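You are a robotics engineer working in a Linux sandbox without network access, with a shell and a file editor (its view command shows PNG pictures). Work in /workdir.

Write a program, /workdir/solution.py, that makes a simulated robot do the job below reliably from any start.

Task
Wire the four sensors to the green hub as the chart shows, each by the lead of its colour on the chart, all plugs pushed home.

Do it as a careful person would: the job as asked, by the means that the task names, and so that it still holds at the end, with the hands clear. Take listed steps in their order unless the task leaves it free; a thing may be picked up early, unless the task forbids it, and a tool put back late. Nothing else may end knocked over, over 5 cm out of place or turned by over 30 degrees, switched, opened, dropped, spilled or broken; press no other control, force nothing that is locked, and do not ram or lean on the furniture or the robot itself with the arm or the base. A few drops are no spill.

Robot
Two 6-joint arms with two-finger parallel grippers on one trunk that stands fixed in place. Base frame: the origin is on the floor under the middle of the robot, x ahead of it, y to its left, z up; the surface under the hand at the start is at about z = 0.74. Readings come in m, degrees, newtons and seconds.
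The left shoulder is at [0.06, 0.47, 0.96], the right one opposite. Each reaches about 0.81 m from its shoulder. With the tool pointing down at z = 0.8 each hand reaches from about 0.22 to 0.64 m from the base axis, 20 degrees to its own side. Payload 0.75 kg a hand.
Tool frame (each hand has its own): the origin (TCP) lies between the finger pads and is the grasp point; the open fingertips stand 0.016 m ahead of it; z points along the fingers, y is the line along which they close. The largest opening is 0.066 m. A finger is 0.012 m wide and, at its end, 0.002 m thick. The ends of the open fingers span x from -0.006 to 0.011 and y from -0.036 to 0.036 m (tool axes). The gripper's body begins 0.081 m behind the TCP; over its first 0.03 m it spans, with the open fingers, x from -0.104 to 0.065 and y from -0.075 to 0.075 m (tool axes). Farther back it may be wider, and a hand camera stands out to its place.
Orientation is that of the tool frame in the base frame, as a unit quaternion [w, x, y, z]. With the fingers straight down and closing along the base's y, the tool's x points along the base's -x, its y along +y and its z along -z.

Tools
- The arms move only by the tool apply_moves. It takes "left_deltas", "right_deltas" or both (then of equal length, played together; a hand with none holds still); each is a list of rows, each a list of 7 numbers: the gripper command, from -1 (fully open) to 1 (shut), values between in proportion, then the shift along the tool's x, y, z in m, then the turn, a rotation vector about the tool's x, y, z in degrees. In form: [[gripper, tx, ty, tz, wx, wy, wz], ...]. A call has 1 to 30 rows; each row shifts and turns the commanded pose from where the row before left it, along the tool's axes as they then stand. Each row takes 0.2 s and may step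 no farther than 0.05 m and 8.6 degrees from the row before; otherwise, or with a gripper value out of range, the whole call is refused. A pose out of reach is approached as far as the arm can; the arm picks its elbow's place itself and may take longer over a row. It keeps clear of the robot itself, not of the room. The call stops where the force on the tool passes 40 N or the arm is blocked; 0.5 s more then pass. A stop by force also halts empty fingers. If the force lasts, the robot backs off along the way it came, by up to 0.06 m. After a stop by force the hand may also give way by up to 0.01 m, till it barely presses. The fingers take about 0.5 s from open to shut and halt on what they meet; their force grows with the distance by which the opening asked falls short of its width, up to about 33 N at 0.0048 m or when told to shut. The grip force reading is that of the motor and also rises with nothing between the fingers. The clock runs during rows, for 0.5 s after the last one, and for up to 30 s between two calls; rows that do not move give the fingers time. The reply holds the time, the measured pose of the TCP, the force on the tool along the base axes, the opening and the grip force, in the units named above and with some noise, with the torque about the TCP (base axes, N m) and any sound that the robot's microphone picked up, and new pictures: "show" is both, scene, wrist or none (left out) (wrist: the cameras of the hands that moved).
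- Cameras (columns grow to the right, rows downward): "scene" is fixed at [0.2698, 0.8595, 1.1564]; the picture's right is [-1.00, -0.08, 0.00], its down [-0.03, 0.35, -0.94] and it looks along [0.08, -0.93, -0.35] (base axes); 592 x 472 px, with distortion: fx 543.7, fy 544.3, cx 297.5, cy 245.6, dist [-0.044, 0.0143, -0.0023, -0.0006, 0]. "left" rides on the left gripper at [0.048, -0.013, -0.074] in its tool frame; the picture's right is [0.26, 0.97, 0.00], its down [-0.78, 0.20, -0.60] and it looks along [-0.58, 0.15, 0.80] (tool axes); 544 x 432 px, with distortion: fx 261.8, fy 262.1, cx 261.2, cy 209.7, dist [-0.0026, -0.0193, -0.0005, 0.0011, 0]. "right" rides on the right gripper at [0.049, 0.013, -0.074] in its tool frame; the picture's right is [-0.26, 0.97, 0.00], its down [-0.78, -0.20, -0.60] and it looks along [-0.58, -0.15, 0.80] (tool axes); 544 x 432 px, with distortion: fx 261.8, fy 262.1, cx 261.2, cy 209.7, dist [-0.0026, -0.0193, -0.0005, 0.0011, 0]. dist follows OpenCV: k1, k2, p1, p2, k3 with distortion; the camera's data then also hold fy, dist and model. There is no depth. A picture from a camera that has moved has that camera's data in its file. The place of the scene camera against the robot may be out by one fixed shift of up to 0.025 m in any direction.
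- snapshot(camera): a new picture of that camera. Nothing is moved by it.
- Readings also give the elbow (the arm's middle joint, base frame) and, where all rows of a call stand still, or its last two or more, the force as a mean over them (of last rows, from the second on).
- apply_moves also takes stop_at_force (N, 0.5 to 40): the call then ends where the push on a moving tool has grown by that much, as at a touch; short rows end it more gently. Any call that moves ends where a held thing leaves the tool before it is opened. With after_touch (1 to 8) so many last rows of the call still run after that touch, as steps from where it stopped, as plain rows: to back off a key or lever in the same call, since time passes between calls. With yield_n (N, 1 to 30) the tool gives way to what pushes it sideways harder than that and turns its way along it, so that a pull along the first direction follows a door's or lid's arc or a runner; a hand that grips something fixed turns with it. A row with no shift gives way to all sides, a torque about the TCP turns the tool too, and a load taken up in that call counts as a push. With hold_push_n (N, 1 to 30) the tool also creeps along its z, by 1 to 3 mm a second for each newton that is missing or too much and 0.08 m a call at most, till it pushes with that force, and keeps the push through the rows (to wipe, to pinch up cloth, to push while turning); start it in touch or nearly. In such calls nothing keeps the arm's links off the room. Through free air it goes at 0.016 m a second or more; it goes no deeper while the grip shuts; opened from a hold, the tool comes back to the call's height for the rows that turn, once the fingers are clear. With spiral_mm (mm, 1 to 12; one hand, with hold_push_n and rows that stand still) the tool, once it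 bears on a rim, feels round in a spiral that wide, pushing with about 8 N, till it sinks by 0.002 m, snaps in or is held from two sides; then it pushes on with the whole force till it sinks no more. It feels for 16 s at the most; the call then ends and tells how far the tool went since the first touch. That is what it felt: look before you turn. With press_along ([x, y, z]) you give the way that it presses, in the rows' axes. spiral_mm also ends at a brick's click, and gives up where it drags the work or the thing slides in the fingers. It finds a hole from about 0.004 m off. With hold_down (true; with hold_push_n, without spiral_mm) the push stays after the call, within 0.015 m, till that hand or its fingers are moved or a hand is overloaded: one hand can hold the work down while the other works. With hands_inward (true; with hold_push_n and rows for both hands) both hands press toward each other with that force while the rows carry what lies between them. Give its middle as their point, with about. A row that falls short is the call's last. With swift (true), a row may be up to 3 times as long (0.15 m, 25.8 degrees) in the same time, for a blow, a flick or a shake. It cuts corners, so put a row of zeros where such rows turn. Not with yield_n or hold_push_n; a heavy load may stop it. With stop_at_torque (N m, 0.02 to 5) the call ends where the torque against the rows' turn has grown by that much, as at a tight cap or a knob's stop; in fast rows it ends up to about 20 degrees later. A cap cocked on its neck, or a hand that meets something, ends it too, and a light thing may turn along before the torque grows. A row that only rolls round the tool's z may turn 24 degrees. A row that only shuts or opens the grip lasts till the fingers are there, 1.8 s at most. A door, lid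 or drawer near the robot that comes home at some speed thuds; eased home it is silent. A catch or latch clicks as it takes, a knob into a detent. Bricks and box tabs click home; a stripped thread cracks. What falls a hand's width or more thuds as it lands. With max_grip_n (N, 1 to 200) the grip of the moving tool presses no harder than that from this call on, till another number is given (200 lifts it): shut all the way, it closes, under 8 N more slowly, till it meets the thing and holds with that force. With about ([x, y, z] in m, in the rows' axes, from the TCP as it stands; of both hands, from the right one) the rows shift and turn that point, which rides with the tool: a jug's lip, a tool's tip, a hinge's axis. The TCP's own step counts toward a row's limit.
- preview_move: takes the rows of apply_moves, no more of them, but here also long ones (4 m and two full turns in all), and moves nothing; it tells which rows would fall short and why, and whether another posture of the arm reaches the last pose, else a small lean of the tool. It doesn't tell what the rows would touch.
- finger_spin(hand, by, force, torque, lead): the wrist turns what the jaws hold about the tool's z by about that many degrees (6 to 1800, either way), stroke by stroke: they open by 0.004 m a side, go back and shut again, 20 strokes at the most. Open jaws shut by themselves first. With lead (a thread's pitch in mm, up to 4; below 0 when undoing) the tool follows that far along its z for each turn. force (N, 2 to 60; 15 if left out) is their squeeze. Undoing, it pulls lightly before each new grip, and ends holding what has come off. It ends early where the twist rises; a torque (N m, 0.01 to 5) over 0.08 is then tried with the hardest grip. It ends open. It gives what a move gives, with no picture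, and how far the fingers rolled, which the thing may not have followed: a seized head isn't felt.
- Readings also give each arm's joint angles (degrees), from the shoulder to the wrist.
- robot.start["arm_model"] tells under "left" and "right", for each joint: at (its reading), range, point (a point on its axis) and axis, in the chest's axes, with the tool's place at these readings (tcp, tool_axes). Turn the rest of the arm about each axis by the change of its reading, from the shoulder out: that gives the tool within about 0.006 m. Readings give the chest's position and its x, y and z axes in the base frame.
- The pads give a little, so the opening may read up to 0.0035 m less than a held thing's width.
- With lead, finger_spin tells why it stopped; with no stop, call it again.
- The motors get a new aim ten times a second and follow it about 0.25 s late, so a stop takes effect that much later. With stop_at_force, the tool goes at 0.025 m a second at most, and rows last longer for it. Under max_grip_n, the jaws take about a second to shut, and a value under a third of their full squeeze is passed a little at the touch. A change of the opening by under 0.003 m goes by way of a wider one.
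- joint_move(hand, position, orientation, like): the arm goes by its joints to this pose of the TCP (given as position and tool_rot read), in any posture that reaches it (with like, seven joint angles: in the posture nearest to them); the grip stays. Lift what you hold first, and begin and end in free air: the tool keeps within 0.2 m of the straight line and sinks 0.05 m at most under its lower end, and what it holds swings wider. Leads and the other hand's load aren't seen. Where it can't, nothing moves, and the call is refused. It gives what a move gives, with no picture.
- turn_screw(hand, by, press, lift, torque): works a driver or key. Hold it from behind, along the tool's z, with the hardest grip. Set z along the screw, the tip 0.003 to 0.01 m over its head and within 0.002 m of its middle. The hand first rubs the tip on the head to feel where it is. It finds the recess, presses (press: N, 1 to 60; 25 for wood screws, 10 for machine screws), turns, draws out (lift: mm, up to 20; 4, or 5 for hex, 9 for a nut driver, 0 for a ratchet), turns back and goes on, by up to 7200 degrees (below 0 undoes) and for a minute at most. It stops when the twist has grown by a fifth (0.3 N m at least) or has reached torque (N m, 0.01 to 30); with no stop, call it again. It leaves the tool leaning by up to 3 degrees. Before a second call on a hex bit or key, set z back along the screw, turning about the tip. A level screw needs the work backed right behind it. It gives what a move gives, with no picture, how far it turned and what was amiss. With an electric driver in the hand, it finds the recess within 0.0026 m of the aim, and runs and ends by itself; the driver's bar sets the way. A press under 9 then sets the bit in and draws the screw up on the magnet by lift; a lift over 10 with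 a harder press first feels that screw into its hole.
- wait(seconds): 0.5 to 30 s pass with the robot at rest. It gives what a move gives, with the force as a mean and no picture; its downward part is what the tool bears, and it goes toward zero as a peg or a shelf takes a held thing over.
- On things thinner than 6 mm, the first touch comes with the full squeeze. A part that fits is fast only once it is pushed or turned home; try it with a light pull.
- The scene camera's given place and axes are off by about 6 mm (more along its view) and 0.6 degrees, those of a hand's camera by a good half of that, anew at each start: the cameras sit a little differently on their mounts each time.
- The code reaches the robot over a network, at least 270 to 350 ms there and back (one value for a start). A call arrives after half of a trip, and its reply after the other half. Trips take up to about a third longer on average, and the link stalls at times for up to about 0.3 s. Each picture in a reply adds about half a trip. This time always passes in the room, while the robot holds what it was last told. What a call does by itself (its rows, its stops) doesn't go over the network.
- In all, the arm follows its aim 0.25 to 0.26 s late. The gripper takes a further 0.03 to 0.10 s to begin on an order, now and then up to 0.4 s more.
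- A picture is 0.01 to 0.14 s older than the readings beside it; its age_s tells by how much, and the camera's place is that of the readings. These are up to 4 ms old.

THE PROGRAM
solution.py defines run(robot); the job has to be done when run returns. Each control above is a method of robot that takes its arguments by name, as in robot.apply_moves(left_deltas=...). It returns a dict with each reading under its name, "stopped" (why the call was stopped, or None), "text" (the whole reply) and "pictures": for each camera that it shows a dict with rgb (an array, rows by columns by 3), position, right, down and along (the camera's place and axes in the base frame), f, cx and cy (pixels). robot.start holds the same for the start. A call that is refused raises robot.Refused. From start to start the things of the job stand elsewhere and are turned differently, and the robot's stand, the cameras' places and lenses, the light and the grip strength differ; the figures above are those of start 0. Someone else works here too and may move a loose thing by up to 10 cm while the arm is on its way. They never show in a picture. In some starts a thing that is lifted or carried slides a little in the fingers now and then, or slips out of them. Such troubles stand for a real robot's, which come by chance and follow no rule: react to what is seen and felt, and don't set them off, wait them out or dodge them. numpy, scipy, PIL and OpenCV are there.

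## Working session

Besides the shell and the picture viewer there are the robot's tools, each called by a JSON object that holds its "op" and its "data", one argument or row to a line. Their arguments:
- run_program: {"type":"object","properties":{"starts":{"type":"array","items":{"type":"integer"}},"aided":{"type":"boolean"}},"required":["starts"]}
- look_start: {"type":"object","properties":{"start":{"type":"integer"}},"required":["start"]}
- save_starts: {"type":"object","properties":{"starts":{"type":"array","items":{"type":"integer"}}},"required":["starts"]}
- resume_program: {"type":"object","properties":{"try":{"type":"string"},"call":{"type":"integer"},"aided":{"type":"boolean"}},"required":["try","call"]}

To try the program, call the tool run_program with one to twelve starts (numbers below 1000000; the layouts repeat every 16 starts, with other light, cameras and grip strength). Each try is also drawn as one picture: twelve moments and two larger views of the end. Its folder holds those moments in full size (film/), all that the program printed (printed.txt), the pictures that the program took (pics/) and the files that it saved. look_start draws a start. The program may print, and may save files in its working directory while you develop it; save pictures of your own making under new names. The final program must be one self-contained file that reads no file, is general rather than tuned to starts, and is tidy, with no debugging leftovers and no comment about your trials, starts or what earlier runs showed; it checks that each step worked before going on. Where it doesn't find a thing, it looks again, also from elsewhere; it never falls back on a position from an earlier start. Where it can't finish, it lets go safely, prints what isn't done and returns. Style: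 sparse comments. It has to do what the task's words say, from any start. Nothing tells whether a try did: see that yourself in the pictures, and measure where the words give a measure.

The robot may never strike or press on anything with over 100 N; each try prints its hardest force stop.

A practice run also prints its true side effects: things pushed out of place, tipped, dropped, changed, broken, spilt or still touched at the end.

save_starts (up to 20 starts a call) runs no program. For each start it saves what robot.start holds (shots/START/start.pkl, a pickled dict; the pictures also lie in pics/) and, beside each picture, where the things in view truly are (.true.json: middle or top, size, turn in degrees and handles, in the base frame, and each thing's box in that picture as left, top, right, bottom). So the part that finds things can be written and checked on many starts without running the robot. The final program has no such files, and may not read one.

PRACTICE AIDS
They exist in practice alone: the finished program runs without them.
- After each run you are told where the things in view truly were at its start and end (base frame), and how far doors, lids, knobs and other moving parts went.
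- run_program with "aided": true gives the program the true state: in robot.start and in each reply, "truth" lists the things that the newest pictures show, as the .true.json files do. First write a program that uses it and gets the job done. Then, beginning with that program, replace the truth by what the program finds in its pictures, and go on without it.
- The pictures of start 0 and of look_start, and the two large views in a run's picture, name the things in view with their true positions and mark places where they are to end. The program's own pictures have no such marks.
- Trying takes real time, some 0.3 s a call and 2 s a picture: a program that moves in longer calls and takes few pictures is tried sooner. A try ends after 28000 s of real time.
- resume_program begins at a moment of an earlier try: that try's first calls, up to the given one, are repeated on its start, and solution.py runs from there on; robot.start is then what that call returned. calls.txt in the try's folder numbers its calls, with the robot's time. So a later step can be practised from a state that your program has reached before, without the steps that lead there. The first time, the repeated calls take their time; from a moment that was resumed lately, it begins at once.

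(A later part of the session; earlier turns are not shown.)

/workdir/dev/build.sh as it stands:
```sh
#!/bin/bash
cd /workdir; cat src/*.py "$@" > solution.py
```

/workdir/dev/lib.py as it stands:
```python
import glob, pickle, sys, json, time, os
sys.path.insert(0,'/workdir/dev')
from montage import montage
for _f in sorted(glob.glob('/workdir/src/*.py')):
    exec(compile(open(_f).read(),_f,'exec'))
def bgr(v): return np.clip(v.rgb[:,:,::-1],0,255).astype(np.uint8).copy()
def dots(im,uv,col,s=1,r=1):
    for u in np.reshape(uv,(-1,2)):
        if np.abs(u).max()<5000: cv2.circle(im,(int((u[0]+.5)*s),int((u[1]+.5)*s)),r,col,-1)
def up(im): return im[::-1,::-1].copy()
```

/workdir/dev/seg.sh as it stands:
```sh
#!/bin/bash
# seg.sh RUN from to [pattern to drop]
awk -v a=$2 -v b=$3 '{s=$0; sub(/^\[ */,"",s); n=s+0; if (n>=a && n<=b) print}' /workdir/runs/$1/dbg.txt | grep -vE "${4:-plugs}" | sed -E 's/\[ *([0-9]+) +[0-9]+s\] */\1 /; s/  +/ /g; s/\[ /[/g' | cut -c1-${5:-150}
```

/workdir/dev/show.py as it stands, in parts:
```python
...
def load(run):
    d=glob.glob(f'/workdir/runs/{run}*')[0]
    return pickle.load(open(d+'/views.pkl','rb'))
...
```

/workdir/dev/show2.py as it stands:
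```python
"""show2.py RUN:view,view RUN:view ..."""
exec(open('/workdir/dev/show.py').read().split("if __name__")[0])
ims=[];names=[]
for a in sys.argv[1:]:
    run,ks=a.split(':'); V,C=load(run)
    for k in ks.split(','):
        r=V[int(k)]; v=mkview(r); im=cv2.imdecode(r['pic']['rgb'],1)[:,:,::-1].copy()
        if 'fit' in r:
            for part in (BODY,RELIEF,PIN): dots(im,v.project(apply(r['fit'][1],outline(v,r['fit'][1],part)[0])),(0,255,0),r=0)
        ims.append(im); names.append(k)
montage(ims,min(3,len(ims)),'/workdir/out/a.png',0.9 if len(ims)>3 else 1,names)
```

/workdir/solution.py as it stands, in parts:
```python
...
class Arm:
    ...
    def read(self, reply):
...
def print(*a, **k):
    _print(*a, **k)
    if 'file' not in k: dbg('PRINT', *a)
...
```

```bash
cd /workdir && dev/seg.sh 023_start62 290 308 "plugs|view|press" 125; python3 dev/show2.py 023_start62:99,100,101,103,104,105
```

```text
290 go [-114.3 203.5 90. ] [59.3 18.5 0.1] err [-0.7 -2. 1.8] [0. 0.2 0.5] F [-1.5 2.2 -8.1] w 49.5
290 PLAN tug l yellow -110,207 h56 f3 y63 
290 tugpose [-142.5 151.4 17.6] [67.1 10. -0. ] to [-193. 65. 18.] [67.1 10. -0. ]
291 go [-142.5 151.4 92.6] [67.1 10. -0. ] err [1.6 3.1 -2.5] [-0.3 -0.3 -0.7] F [-9. 12. 1.2] w 39.8
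291 tugpose [-127.2 182.6 17.6] [54.4 10. -0. ] to [-208. 124. 18.] [54.4 10. -0. ]
292 grasp 0.002 w 1.4
293 go [-129.4 179.5 38.6] [54.4 10. -0. ] err [-1.1 1. -0.2] [0.2 -0.3 0.2] F [-0.2 -1. 4. ] w 1.4
294 grasp 0.028 w 28.1
295 go [-129.2 181.6 28.6] [54.4 10. -0. ] err [-3.1 1.7 -2.9] [-1. 0.3 -0.3] F [-8.4 10.3 4.9] w 24.4
296 go [-128. 183.1 17.6] [54.4 10. -0. ] err [2.4 0. -0.4] [0.2 -0.1 0. ] F [0.4 -0.9 3.5] w 24.4
297 grasp 0.001 w 3.8
298 go [-128. 183.1 29.6] [54.4 10. -0. ] err [0. -2.4 2.7] [0.4 0.2 0.4] F [4.1 -3.7 -7.5] w 3.8
298 PRINT the fingers do not hold the yellow cable alone
298 recover
299 go [-128.2 180.1 90. ] [53.9 9.8 0.3] err [1.2 -4.5 3.7] [0.4 0.2 0.5] F [0.1 1.2 -9.4] w 49.7
299 PLAN tug l yellow -111,206 h57 f3 y63 
299 tugpose [-133. 187.1 17.6] [34.9 10. -0. ] to [-153. 59. 18.] [34.9 10. -0. ]
300 go [-133. 187.1 92.6] [34.9 10. -0. ] err [2. 1.4 1.9] [0.5 -0.5 0.2] F [7.9 -7.5 -5.7] w 39.6
300 tugpose [-137.6 175. 17.6] [55.1 10. -0. ] to [-202. 98. 18.] [55.1 10. -0. ]
301 grasp 0.002 w 7.9
302 go [-139.7 171.9 38.6] [55.1 10. -0. ] err [-0.6 1. -3.6] [-0.4 0. -0.7] F [0.2 -0.2 4.1] w 6.9
303 grasp 0.028 w 27.8
303 PRINT the yellow cable is not where it was seen
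303 recover
304 go [-140.7 172.6 90. ] [55.9 9.9 -0.5] err [0.1 -1. 2. ] [0. 0.4 0.2] F [-0.9 -0.3 -9. ] w 49.5
304 SEARCH yellow 1
304 survey
305 !! None stopped in row 25 (left hand): the force on the tool passed its limit at 40 N (the readings are from after the st
305 PRINT the left hand was stopped: stopped in row 25 (left hand): the force on the tool passed its limit at 40 N (the readi
305 recover
306 !! pop None
306 go [-191.4 265.6 178.1] [24.9 3.5 3.9] err [1.5 4.9 -1.1] [-0.8 -0.6 0.4] F [9.8 -7.1 1.3] w 49.8
307 go [-35. 255. 90.] [-60. 15. -0.] err [-0.8 2.4 -6.8] [-0.3 1.1 0.2] F [-13.6 5.9 1.6] w 59.9
307 INSPECT 0.255 -0.7
308 go [-35. 155. 90.] [-60. 15. -0.] err [0.2 -0.1 -5.1] [0.1 0.6 0.2] F [-13.8 9.9 0.9] w 59.9
308 INSPECT 0.155 -1.1
```

View /workdir/out/a.png

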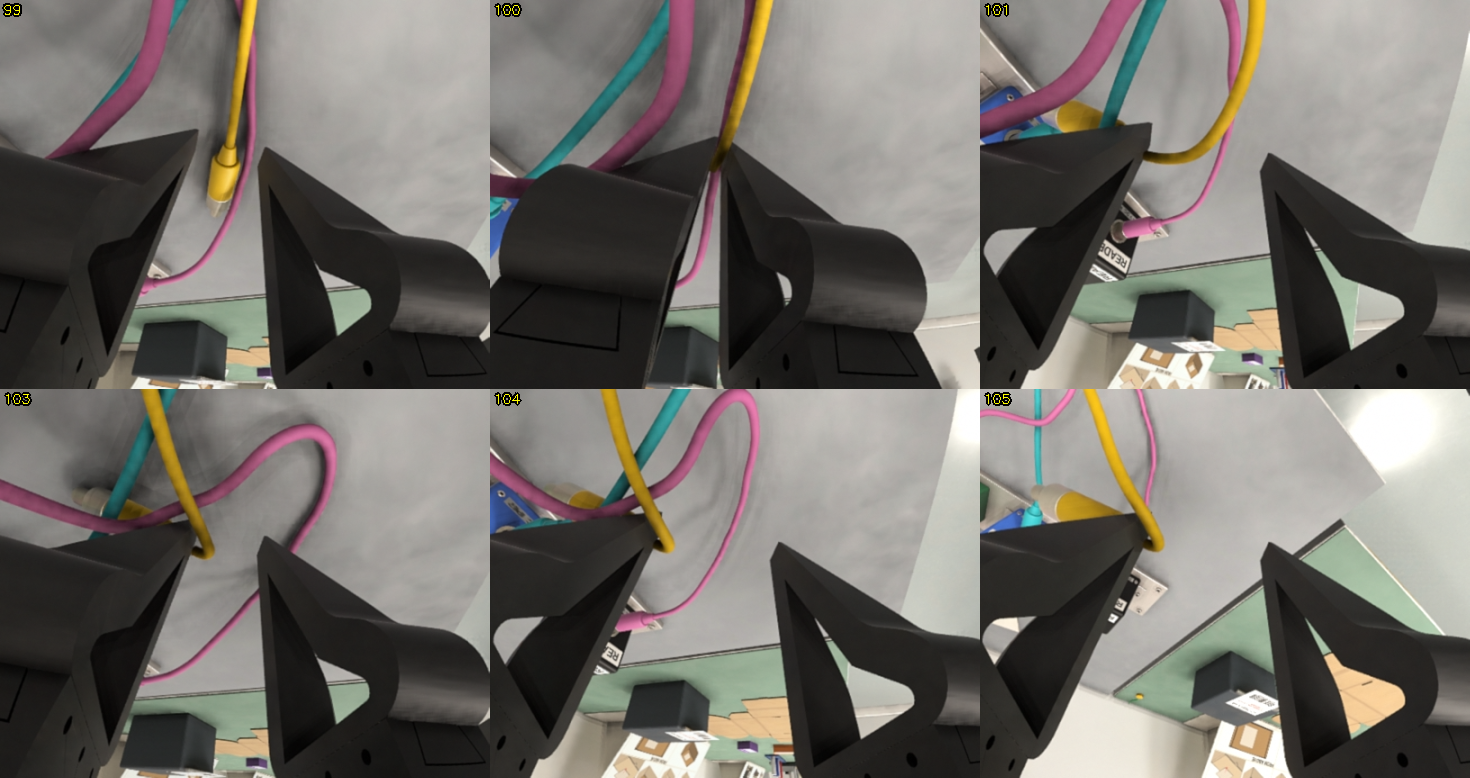

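```bash
cd /workdir && sed -n 295,300p runs/023_start62/calls.txt | cut -c1-160; cat > dev/t_squeeze.py <<'E'
import numpy as np
MODE = 'MODEX'
def run(robot):
    def g(o): return 1 - 2 * o / 0.066
    def show(tag, r):
        print(tag, round(r['left_grip_width'] * 1e3, 1), r['left_grasp_force'], [(t['name'][:1], t['centre']) for t in r.get('truth') or [] if t['name'] == 'yellow plug'])
    opening, opts = {'old': (0.001, {}), 'soft': (0.002, dict(max_grip_n=7))}[MODE]
    show('shut', robot.apply_moves(left_deltas=[[g(opening), 0, 0, 0, 0, 0, 0]] * 4, show='wrist', **opts))
    show('lift', robot.apply_moves(left_deltas=[[g(opening), 0, 0, -0.01, 0, 0, 0]] * 2, show='wrist'))
    show('open', robot.apply_moves(left_deltas=[[g(0.03), 0, 0, 0, 0, 0, 0]] * 4 + [[g(0.05), 0, 0, -0.02, 0, 0, 0]] * 3, show='wrist'))
E
sed 's/MODEX/old/' dev/t_squeeze.py > solution.py
```

```text
295 800.4 s apply_moves
296 802.2 s apply_moves
297 808.6 s apply_moves
298 810.7 s apply_moves
299 813.1 s apply_moves
300 817.1 s apply_moves
```

{"op": "resume_program", "data": {
  "try": "023_start62",
  "call": 296,
  "aided": true
}}

```text
start 62: the program ran to its end; ended at 798 s after 3 calls; force stops 0; side effects: none; picture: runs/024_start62/film.png
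truly, at the start (base frame, m): pink lead middle [0.297, 0.186, 0.743]; pink plug middle [0.276, 0.051, 0.748], turned -179.0 degrees; pink plug middle [0.324, 0.052, 0.748], turned 3.0 degrees; teal lead middle [0.462, -0.186, 0.743]; teal plug middle [0.396, -0.07, 0.748], turned -157.0 degrees; teal plug middle [0.44, -0.051, 0.748], turned 25.0 degrees; yellow lead middle [0.42, 0.273, 0.743]; yellow plug middle [0.431, 0.137, 0.748], turned 21.0 degrees; yellow plug middle [0.477, 0.149, 0.748], turned 15.0 degrees; black lead middle [0.369, -0.287, 0.743]; black plug middle [0.289, -0.177, 0.748], turned -155.0 degrees; black plug middle [0.332, -0.156, 0.748], turned -155.0 degrees
truly, at the end (base frame, m): pink lead middle [0.386, 0.121, 0.758]; pink plug middle [0.503, 0.011, 0.781], turned 101.0 degrees; pink plug middle [0.504, 0.244, 0.781], turned -119.0 degrees; teal lead middle [0.368, -0.134, 0.751]; teal plug middle [0.428, -0.048, 0.748], turned -51.0 degrees; teal plug middle [0.504, -0.073, 0.782], turned 97.0 degrees; yellow lead middle [0.388, -0.022, 0.754]; yellow plug middle [0.503, -0.164, 0.782], turned 79.0 degrees; yellow plug middle [0.481, 0.149, 0.748], turned 129.0 degrees; black lead middle [0.344, -0.305, 0.753]; black plug middle [0.288, -0.157, 0.748], turned 2.0 degrees; black plug middle [0.504, -0.265, 0.782], turned -85.0 degrees; trial cell middle [0.399, -0.554, 0.756], turned -90.0 degrees; trial cell middle [0.399, -0.596, 0.756], turned -90.0 degrees; sliding gripper head middle [0.555, -0.568, 0.828], slid to 0.0 (shut 0.0, open 0.149); round lot divider middle [0.399, -0.638, 0.756], turned -90.0 degrees
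truly, parts that move: sliding gripper head slides from 0 (shut) to 149 (open) mm: 0 at the start, 0 to 0 on the way, 0 at the end; brown mailer right inner wall turns from 90 (shut) to 0 (open) degrees: -0 at the start, -0 to -0 on the way, -0 at the end; brown mailer right wall top turns from 90 (shut) to 0 (open) degrees: -0 at the start, -0 to -0 on the way, -0 at the end
shut 0.3 23.5 [('y', [0.503, -0.164, 0.782]), ('y', [0.48, 0.143, 0.748])]
lift 0.3 23.8 [('y', [0.503, -0.164, 0.782]), ('y', [0.48, 0.143, 0.748])]
open 50.1 0.0 [('y', [0.503, -0.164, 0.782]), ('y', [0.481, 0.149, 0.748])]
```

```bash
cd /workdir && dev/build.sh && python3 -c "import ast;ast.parse(open('solution.py').read());print('ok')" && tail -3 solution.py && cat > /tmp/t.py <<'E'
exec(open('/workdir/dev/show.py').read().split("if __name__")[0])
import os
cab=[];plug=[]
for d in sorted(glob.glob('/workdir/runs/0[12]*_start*')):
    run=os.path.basename(d)
    if int(run[:3])<17 or not os.path.exists(d+'/views.pkl'): continue
    V,C=load(run)
    for i,(name,kw,r) in enumerate(C):
        for s in ('left','right'):
            rows=kw.get(s+'_deltas')
            if rows and len(rows)==4 and not any(any(x[1:]) for x in rows):
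                o=round((1-rows[0][0])*33,1); w=round(r[s+'_grip_width']*1e3,1); f=r[s+'_grasp_force']
                if o==1.0: cab.append((w,f))
                if o==0.0: plug.append((w,f,run,i+1))
print(len(cab),sorted(cab))
print(len(plug),'plug alone',np.percentile([p[:2] for p in plug if 11<p[0]<15.8],[0,50,100],axis=0).round(1).tolist())
print([p for p in plug if not 12.8<p[0]<14.6])
E
python3 /tmp/t.py
```

```text
ok

def run(robot):
    Job(robot).run()
144 [(0.0, 15.5), (0.0, 15.9), (0.0, 15.9), (0.0, 16.1), (0.0, 16.1), (0.0, 16.1), (0.0, 16.2), (0.0, 16.2), (0.0, 16.4), (0.0, 16.4), (0.0, 16.5), (0.0, 16.5), (0.0, 16.5), (0.0, 16.6), (0.0, 16.6), (0.0, 16.6), (0.0, 16.7), (0.0, 17.0), (0.0, 25.7), (0.0, 25.9), (0.0, 29.4), (0.0, 31.3), (0.0, 31.3), (0.0, 31.5), (0.0, 31.5), (0.0, 31.5), (0.0, 31.7), (0.0, 31.7), (0.0, 31.8), (0.0, 31.8), (0.0, 32.1), (0.0, 32.8), (0.1, 16.3), (0.1, 16.7), (0.1, 16.9), (0.1, 25.1), (0.1, 31.0), (0.1, 31.1), (0.1, 31.4), (0.1, 31.4), (0.2, 16.2), (0.2, 16.4), (0.2, 32.2), (0.2, 32.5), (0.3, 16.5), (0.3, 28.1), (0.3, 31.9), (0.4, 31.0), (0.4, 32.8), (0.6, 31.8), (0.6, 31.9), (0.8, 32.6), (0.9, 32.9), (1.0, 32.9), (1.3, 24.1), (1.7, 32.8), (1.7, 33.3), (1.7, 33.5), (1.8, 33.2), (1.8, 33.3), (1.9, 32.5), (2.0, 33.1), (2.1, 32.7), (2.2, 32.6), (2.2, 32.9), (2.2, 33.0), (2.2, 33.0), (2.2, 33.3), (2.2, 33.4), (2.2, 33.4), (2.3, 32.4), (2.3, 32.5), (2.3, 32.9), (2.3, 33.3), (2.3, 33.4), (2.3, 33.5), (2.4, 32.8), (2.4, 33.0), (2.4, 33.1), (2.4, 33.2), (2.4, 33.3), (2.4, 33.6), (2.5, 30.3), (2.5, 32.7), (2.5, 32.7), (2.5, 32.8), (2.5, 32.8), (2.5, 33.2), (2.5, 33.2), (2.6, 28.7), (2.6, 32.5), (2.6, 32.5), (2.6, 32.9), (2.7, 23.5), (2.7, 25.1), (2.7, 32.7), (2.7, 32.9), (2.8, 21.7), (2.8, 27.7), (2.8, 33.0), (2.8, 33.2), (2.8, 33.7),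 (2.9, 20.1), (2.9, 22.8), (2.9, 32.5), (2.9, 32.6), (2.9, 32.8), (3.0, 20.5), (3.0, 21.6), (3.0, 21.7), (3.0, 22.0), (3.0, 23.8), (3.0, 27.3), (3.0, 32.6), (3.0, 32.7), (3.0, 32.8), (3.0, 33.1), (3.1, 19.5), (3.1, 21.3), (3.1, 25.0), (3.1, 32.7), (3.1, 33.0), (3.1, 33.0), (3.2, 20.5), (3.2, 33.1), (3.2, 33.2), (3.3, 20.3), (3.3, 32.8), (3.3, 33.4), (3.3, 33.6), (3.4, 21.7), (3.4, 24.3), (3.4, 33.2), (3.5, 28.0), (3.6, 33.0), (3.6, 33.3), (3.6, 33.5), (3.7, 21.8), (3.8, 12.4), (3.8, 33.4), (4.1, 21.9), (4.4, 22.0), (5.2, 26.7), (5.5, 32.8)]
392 plug alone [[11.9, 19.4], [13.8, 32.6], [15.7, 33.7]]
[(22.7, 0.1, '018_start37', 247), (15.9, 21.8, '019_start39', 247), (3.0, 19.9, '019_start42', 232), (11.9, 19.7, '019_start42', 318), (16.7, 20.4, '022_start51', 293), (3.0, 22.1, '022_start51', 307), (16.3, 22.3, '022_start51', 417), (14.8, 29.0, '022_start54', 304), (12.5, 33.3, '022_start55', 60), (15.7, 33.5, '022_start56', 209), (17.9, 32.7, '023_start59', 228)]
```

```bash
cd /workdir && wc -l src/*.py && cat src/45_job.py
```

```text
   59 src/00_head.py
   86 src/10_view.py
  146 src/20_rail.py
   50 src/22_fingers.py
  158 src/25_plug.py
  106 src/27_chart.py
   96 src/30_arm.py
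  195 src/35_hand.py
   67 src/38_grip.py
  158 src/39_bench.py
  207 src/40_plan.py
  406 src/45_job.py
 1734 total

# ---------------------------------------------------------------- the job

# Places to look from: x, y and z as in Hand.ahead, then yaw, pitch and roll.
SURVEY = ((-0.15, 0.06, 0.18, 0, 25, 0), (-0.09, 0.10, 0.10, 0, 22, 20), (-0.14, 0.06, 0.11, 25, 5, 0),
          (-0.22, 0.08, 0.11, 0, -5, 0), (-0.13, 0.16, 0.11, -70, 15, 0), (-0.16, 0.32, 0.14, -85, 0, 0))
# Yaw, pitch and roll of the hand for a steep look at a seated plug.
CLOSE_LOOKS = ((-60, 15, 0), (0, 8, 18), (-35, 12, 8))
# Where the pin's tip halts on its way to the socket, to be steered.
APPROACH = (-0.021, -0.018, -0.015, -0.012, -0.009, -0.0065, -0.004, -0.002)
PLUG_WIDTHS, CABLE_WIDTHS = (0.011, 0.0158), (0.0004, 0.005)


class Job:
    def __init__(self, robot):
        self.robot = robot
        rail = rail_guess([View(pic) for pic in robot.start['pictures'].values()])
        self.hands = [Hand(robot, side, rail) for side in ('left', 'right')]
        self.bench, self.chart = Bench(rail), Chart()
        self.planner = Planner(self.hands, self.bench)
        self.wanted, self.active, self.checked = None, None, set()
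        self.searches, self.reseats = Counter(), Counter()

    # Looking

    def other(self):
        return self.hands[self.active is self.hands[0]]

    def use(self, hand):
        if self.active is not hand:
            self.hands[hand is self.hands[0]].park()
            self.active = hand

    def look(self, hand, T):
        hand.travel(T, show='wrist')
        view = hand.see()
        self.bench.note(view)
        if not self.wanted:
            self.chart.note(view)
        return view

    def survey(self, hand, seek=None, stray=False):
        """Looks the table over, or only till a plug of the colour sought shows; with stray, from new places."""
        self.use(hand)
        hand.opening = OPEN
        for place in SURVEY:
            T = hand.ahead(*(place + stray * self.planner.dice.uniform(-1, 1, 6) * [0.04, 0.06, 0.01, 35, 12, 10]))
            if not (seek and self.bench.loose[seek]) and self.planner.strain(hand, [T], OPEN) < np.inf:
                self.look(hand, T)

    def search(self, colour):
        """Looks for a lead's loose plug, with each hand in turn, and then where its cable goes out of sight."""
        before = self.searches[colour]
        self.searches[colour] += 1
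        self.survey(self.other() if before else self.active, colour, stray=before > 1)
        end = self.bench.hidden_end(colour, self.planner.dice) if before and not self.bench.loose[colour] else None
        if end is None:
            return
        for hand, yaw in product((self.active, self.other()), self.planner.dice.permutation([0, 45, -45, 90, -90])):
            T = pose([min(end[0, 3], -0.04), end[1, 3], 0.1], yaw, 5)
            if self.planner.strain(hand, [T], OPEN) < np.inf:
                self.use(hand)
                view = self.look(hand, T)
                self.bench.loose[colour] = self.bench.loose[colour] or [Plug(colour, end, 1.2, view, hidden=True)]
                return

    def read_chart(self):
        for side, pitch in ((0.04, 50), (0.15, 50), (-0.06, 42), (0.1, 34)):
            for hand in (self.active, self.other()):
                self.wanted = self.chart.wiring()
                T = pose([-0.13, side * hand.sign, 0.23], 0, pitch)
                if not self.wanted and hand.joints(T) is not None:
                    self.use(hand)
                    self.look(hand, T)
        self.wanted = self.chart.wiring()

    def find_again(self, plug, view):
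        """The plug as the newest picture shows it."""
        fresh = [p for p in self.bench.loose[plug.colour] if p.view is view and p.distance(plug) < 0.03
                 and p.T[:3, 0] @ plug.T[:3, 0] > 0.7]
        if not fresh:
            self.bench.forget(plug)
            raise Trouble(f'the {plug.colour} plug is no longer where it was seen')
        return min(fresh, key=plug.distance)

    def refit(self, hand, view, colour, loose=False):
        """Measures where the plug sits in the fingers."""
        spread = (0.003, 0.001, 0.002, 1e-4, 0.1, 0.015) if loose else (0.002, 0.0007, 0.0008, 1e-4, 0.06, 0.012)
        T0 = hand.tool() @ hand.held
        fits = [fit_plug(view, colour, T0, s, held=True) for s in (spread, (0.002, 0.0007, 0.0004, 1e-4, 0.008, 0.012))]
        if max(share for _, share in fits) < 0.8:
            fits += [fit_plug(view, colour, T0 @ step([x, 0, 0, 0, a, 0]), spread, held=True)
                     for x in (-0.008, -0.004, 0, 0.004, 0.008) for a in (-0.25, 0, 0.25)]
        merits = [share - 0.015 * max(np.degrees(abs(gap(T0, T)[4])) - 3, 0) for T, share in fits]
        merits[0] += 0.03
        T, share = fits[np.argmax(merits)]
        if share < 0.6 or not hand.spans(PLUG_WIDTHS):
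            raise Trouble(f'the {colour} plug does not sit well in the fingers')
        hand.held = inv(hand.tool()) @ T

    # Handling

    def dive(self, hand, T):
        """Goes down to just above T with the fingers shut, so that no arched cable gets between them."""
        hand.grasp(0.002, hold=2)
        hand.go(shifted(T, z=0.06), above(T, 0.03), above(T, 0.021))
        hand.grasp(0.028, show='wrist')
        return hand.see()

    @staticmethod
    def land(hand, T, opening):
        hand.opening = opening
        hand.go(above(T, 0.011))
        hand.go(T, free=False)

    def pick(self, move):
        hand, colour = move.hand, move.plug.colour
        hand.opening = 0.04
        move.plug.fails += 1
        move.plug = self.find_again(move.plug, self.look(hand, shifted(move.grip.tool(level(move.plug.T)), z=0.065)))
        grip = self.planner.best_grip(hand, move.plug, move.grip.pitch, move.kind)[1]
        if grip is None:
            raise Trouble(f'the {colour} plug cannot be gripped where it lies now')
        T = grip.tool(level(move.plug.T))
        view = self.dive(hand, T)
        for _ in range(3):
            self.bench.note(view, [colour])
            move.plug = self.find_again(move.plug, view)
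            T, before = grip.tool(level(move.plug.T)), T
            if np.linalg.norm(T[:3, 3] - before[:3, 3]) < 0.006:
                break
            hand.go(above(T, 0.021), show='wrist')
            view = hand.see()
        self.land(hand, T, grip.opening)
        hand.grasp(0)
        if not hand.spans(PLUG_WIDTHS):
            raise Trouble(f'the fingers did not close on the {colour} plug alone')
        along = (inv(hand.tool() @ grip.held) @ move.plug.T)[0, 3]
        hand.held = grip.held @ frame(p=[along, 0, 0])
        hand.go(shifted(hand.tool(), z=0.015), shifted(T, x=min(-0.055 - T[0, 3], 0), z=0.05), show='wrist')
        view = hand.see()
        if overlaid(view, colour, hand.tool() @ hand.held) > 0.06:
            move.plug.fails += 2
            hand.go(shifted(T, z=0.015))
            hand.go(T, free=False)
            hand.let_go()
            raise Trouble(f'a cable lies across the {colour} plug')
        self.bench.stir(colour)
        self.refit(hand, view, colour, loose=True)

    def lay(self, move):
        """Puts the held plug down where it can be taken up again."""
        hand = move.hand
        spot = self.planner.best_spot(hand, move.plug, hand.held, move.y, self.planner.seats(move.y))[1]
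        if spot is None:
            spot = level(hand.tool() @ hand.held)
            spot[0, 3] = min(spot[0, 3], -0.11)
        T = spot @ inv(hand.held)
        T = shifted(T, z=max(0.001 - gripper(T, hand.width)[:, 2].min(), 0.0005))
        hand.travel(shifted(T, z=0.015))
        hand.go(T, free=False)
        hand.let_go()

    def relay(self, move):
        self.pick(move)
        self.lay(move)
        self.step_back(move.hand)

    def tug(self, move):
        """Draws a plug out by its cable from under other things or from where no hand can take it."""
        hand, plug = move.hand, move.plug
        plug.fails += plug.hidden
        if plug.hidden and plug.fails > 1:
            self.bench.forget(plug)
        hand.opening = 0.04
        self.look(hand, shifted(self.tug_pose(hand, plug)[0], z=0.075))
        plug = min(self.bench.loose[plug.colour], key=plug.distance, default=plug)
        T, pull = self.tug_pose(hand, plug)
        self.bench.note(self.dive(hand, T), [])
        between = np.array([(x, y, 0.016) for x in (-0.004, 0.004, 0.012) for y in (-0.002, 0, 0.002)])
        shown, aside = max((self.bench.paint(apply(T, between + y * EY), [plug.colour]).mean() - abs(y), y)
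                           for y in np.arange(-8, 9) / 1000)
        if shown < 0.3:
            raise Trouble(f'the {plug.colour} cable is not where it was seen')
        T = T @ frame(p=[0, aside, 0])
        self.land(hand, T, 0.024)
        hand.grasp(0.001)
        if not hand.spans(CABLE_WIDTHS):
            raise Trouble(f'the fingers did not close on the {plug.colour} cable alone')
        hand.go(shifted(T, z=0.012), free=False, show='wrist')
        if pinched(hand.see(), hand.tool()) != [plug.colour]:
            raise Trouble(f'the fingers do not hold the {plug.colour} cable alone')
        self.bench.stir(plug.colour)
        hand.go(*(shifted(P @ T, z=0.002) for P in pull), free=False)
        hand.let_go(0.02)
        self.step_back(hand)

    def tug_pose(self, hand, plug):
        _, _, T, pull = self.planner.best_tug(plug, [hand])
        if T is None:
            raise Trouble(f'the {plug.colour} cable cannot be gripped')
        return T, pull

    def step_back(self, hand):
        hand.opening = 0.05
        self.look(hand, shifted(hand.tool(), z=max(0.09 - hand.tool()[2, 3], 0)))

    def connect(self, move):
        hand, colour, y = move.hand, move.plug.colour, move.y
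        self.pick(move)
        self.planner.misses[y, hand, move.grip.pitch] += 1
        roll = self.planner.best_roll(hand, y, hand.held)[1]
        if roll is None:
            raise Trouble(f'the {colour} plug cannot reach its socket as it is held')

        def aim(x):
            return socket_pose(y, x, roll) @ inv(hand.held)

        hand.travel(aim(-0.044), show='wrist')
        # The pictures tell the pin's height least well, so further tries aim a little above and below.
        for lift in (0, 0.0015, -0.0015, 0.003):
            self.refit(hand, hand.see(), colour, loose=True)
            hand.go(aim(-0.033))
            hand.go(aim(-0.024), show='wrist')
            self.refit(hand, hand.see(), colour)
            if clearance(aim(HOME_X), hand.width, self.bench.seated) < 0.001:
                raise Trouble(f'the {colour} plug has slid too far in the fingers')
            if self.push(hand, colour, np.array([0, y, SOCKET_Z + lift]), aim(-0.024), APPROACH):
                self.bench.seated[y] = colour
                hand.let_go(0.024)
                return self.check(y)
            if not hand.spans(PLUG_WIDTHS):
                raise Trouble(f'the {colour} plug has slipped out of the fingers')
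            hand.go(aim(-0.044), show='wrist')
        raise Trouble(f'the {colour} plug does not go into its socket')

    def push(self, hand, colour, socket, T, stations=()):
        """Steers the pin to the socket and presses harder step by step till it snaps in. False if it doesn't."""
        trim = np.zeros(3)

        def tip():
            return apply(hand.tool() @ hand.held, TIP * EX) - socket

        def advance(x, force, **options):
            p = socket + x * EX + trim - T[:3, :3] @ apply(hand.held, TIP * EX)
            return hand.press(frame(T[:3, :3], p), force * EX, socket, **options)

        hand.brace(shifted(hand.tool(), x=0.02))
        for x in stations:
            looking = x in (-0.015, -0.004)
            if not advance(x, 0, hold=int(looking), show='wrist' if looking else 'none'):
                return False
            if looking:
                self.refit(hand, hand.see(), colour)
            trim -= 0.5 * (tip() - x * EX)
        if stations and np.hypot(*tip()[1:]) > 0.002:
            return False
        force, snaps = 1.0, hand.sounds['snap']
        while hand.sounds['snap'] == snaps:
            depth = tip()[0]
            trim[1:] -= 0.3 * tip()[1:] * (depth > 0.004)
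            if force > 24 or (force > 8 and depth < 0.0025):
                return False
            if not advance(min(depth + 0.004, HOME_X + 0.001), force, hold=0) and hand.sounds['snap'] == snaps:
                return False
            force += np.clip((37 - np.linalg.norm(hand.force)) / 2.5, 1, 3.5)
        hand.press(hand.tool(), 2 * EX, socket, hold=0)
        return True

    # Checking

    def inspect(self, y, view):
        """How far the plug in the socket at y stands out from home; None if the picture shows none there."""
        fits = [fit_plug(view, self.wanted[y], socket_pose(y, HOME_X - out), (0.003, 0.0005, 0.0005, 1e-4, 0.02, 0.02))
                for out in (0, 0.005, 0.01)]
        T, share = max(fits, key=lambda f: f[1])
        return HOME_X - TIP - T[0, 3] if share > 0.45 else None

    def check(self, y):
        """Looks at the plug in the socket at y, from up to three places, and pushes it home if it stands out."""
        out = None
        for yaw, pitch, roll in CLOSE_LOOKS:
            poses = {hand: pose([-0.035, y, 0.09], hand.sign * yaw, pitch, hand.sign * roll) for hand in self.hands}
            cost, hand = least(*((self.planner.strain(h, [T], 0.06) + 2 * (h is not self.active), h) for h, T in poses.items()))
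            if out is None and cost < np.inf:
                self.use(hand)
                hand.opening = 0.06
                hand.travel(poses[hand], show='wrist')
                view = hand.see()
                out = self.inspect(y, view) if view.anchored else None
        if out is None:
            del self.bench.seated[y]
            raise Trouble(f'the {self.wanted[y]} plug is not in its socket')
        if out > min(0.0005 + 0.0007 * self.reseats[y], 0.002):
            self.reseat(y, out)
        else:
            self.checked.add(y)

    def reseat(self, y, out):
        self.reseats[y] += 1
        seats = self.planner.seats(y)
        if not seats:
            raise Trouble(f'the {self.wanted[y]} plug stands out of its socket and cannot be gripped')
        _, hand, pitch = seats[0]
        self.planner.misses[y, hand, pitch] += 1
        held, plug = Grip(pitch, 0).held, socket_pose(y, HOME_X - out)
        T = socket_pose(y, HOME_X - out, self.planner.best_roll(hand, y, held)[1]) @ inv(held)
        self.use(hand)
        hand.opening = 0.026
        hand.travel(T @ frame(p=[0, 0, -0.035]), show='wrist')
        hand.see()
        for back in (0.018, 0.008, 0):
            hand.go(T @ frame(p=[0, 0, -back]), free=back > 0)
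        hand.grasp(0)
        hand.held = inv(hand.tool()) @ plug
        try:
            self.push(hand, self.wanted[y], np.array([0, y, SOCKET_Z]), hand.tool())
        finally:
            hand.let_go(0.024)

    # The whole

    def recover(self, move):
        """Gets the working hand empty and clear of the bench."""
        hand = self.active
        if move and hand.held is not None and hand.width > 0.008:
            with self.guard():
                if apply(hand.tool() @ hand.held, TIP * EX)[0] > -0.01 and hand.tool()[2, 3] > 0.035:
                    hand.go(shifted(hand.tool(), x=-0.03), free=False)
                self.lay(move)
        with self.guard():
            if hand.held is not None or hand.tool()[2, 3] < 0.03:
                hand.let_go()
        with self.guard():
            self.step_back(hand)

    @contextmanager
    def guard(self, then=lambda: None):
        try:
            yield
        except (Trouble, self.robot.Refused) as trouble:
            print(trouble)
            then()

    def carry_out(self, move):
        colour, self.checked = move.plug.colour, set()
        self.planner.tries[colour][move.kind] += 1
        self.planner.last = colour, move.y
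        self.use(move.hand)
        getattr(self, move.kind)(move)
        self.searches[colour] = 0
        if move.kind == 'connect':
            self.planner.tries[colour].clear()

    def wire(self):
        """Works till nothing is left to do. All plugs are checked at the end, and whenever one is heard to come out."""
        pops = 0
        for rounds_left in range(160, 0, -1):
            move = self.planner.next_move(self.wanted, self.active)
            lost = [colour for colour in self.bench.lost() if self.searches[colour] < (2 if move else 10)]
            unchecked = set(self.bench.seated) - self.checked
            heard = sum(hand.sounds['pop'] for hand in self.hands)
            pops = pops if unchecked else heard
            with self.guard(lambda: self.recover(move)):
                if rounds_left < 20 or heard > pops or not (lost or self.bench.plugs()):
                    if not unchecked:
                        return
                    self.check(max(unchecked, key=lambda y: y * self.active.sign))
                elif lost:
                    self.search(lost[0])
                elif move:
                    self.carry_out(move)
                else:
                    self.bench.stir(self.bench.plugs()[0].colour)

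    def run(self):
        for hand in self.hands:
            if self.active:
                hand.rebase(self.active.base)
            with self.guard():
                self.survey(hand)
        self.bench.rail = inv(self.active.base)
        with self.guard():
            self.read_chart()
        if self.wanted:
            self.wire()
        for hand in sorted(self.hands, key=lambda h: h is not self.active):
            with self.guard():
                hand.park()
        self.report()

    def report(self):
        if not self.wanted:
            return print('Not done: the chart could not be read, so nothing was wired.')
        names = {**{y: f'hub port {n}' for n, y in PORTS.items()}, **{y: f'the {c} sensor' for c, y in SENSORS.items()}}
        for y, colour in self.wanted.items():
            if y not in self.bench.seated:
                print(f'Not done: the {colour} lead is not plugged into {names[y]}.')
            elif y not in self.checked:
                print(f'Not done: the {colour} plug in {names[y]} was not seen to be home.')
        if len(self.checked) == len(self.wanted):
            print('All eight plugs are home.')


def run(robot):
    Job(robot).run()
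```

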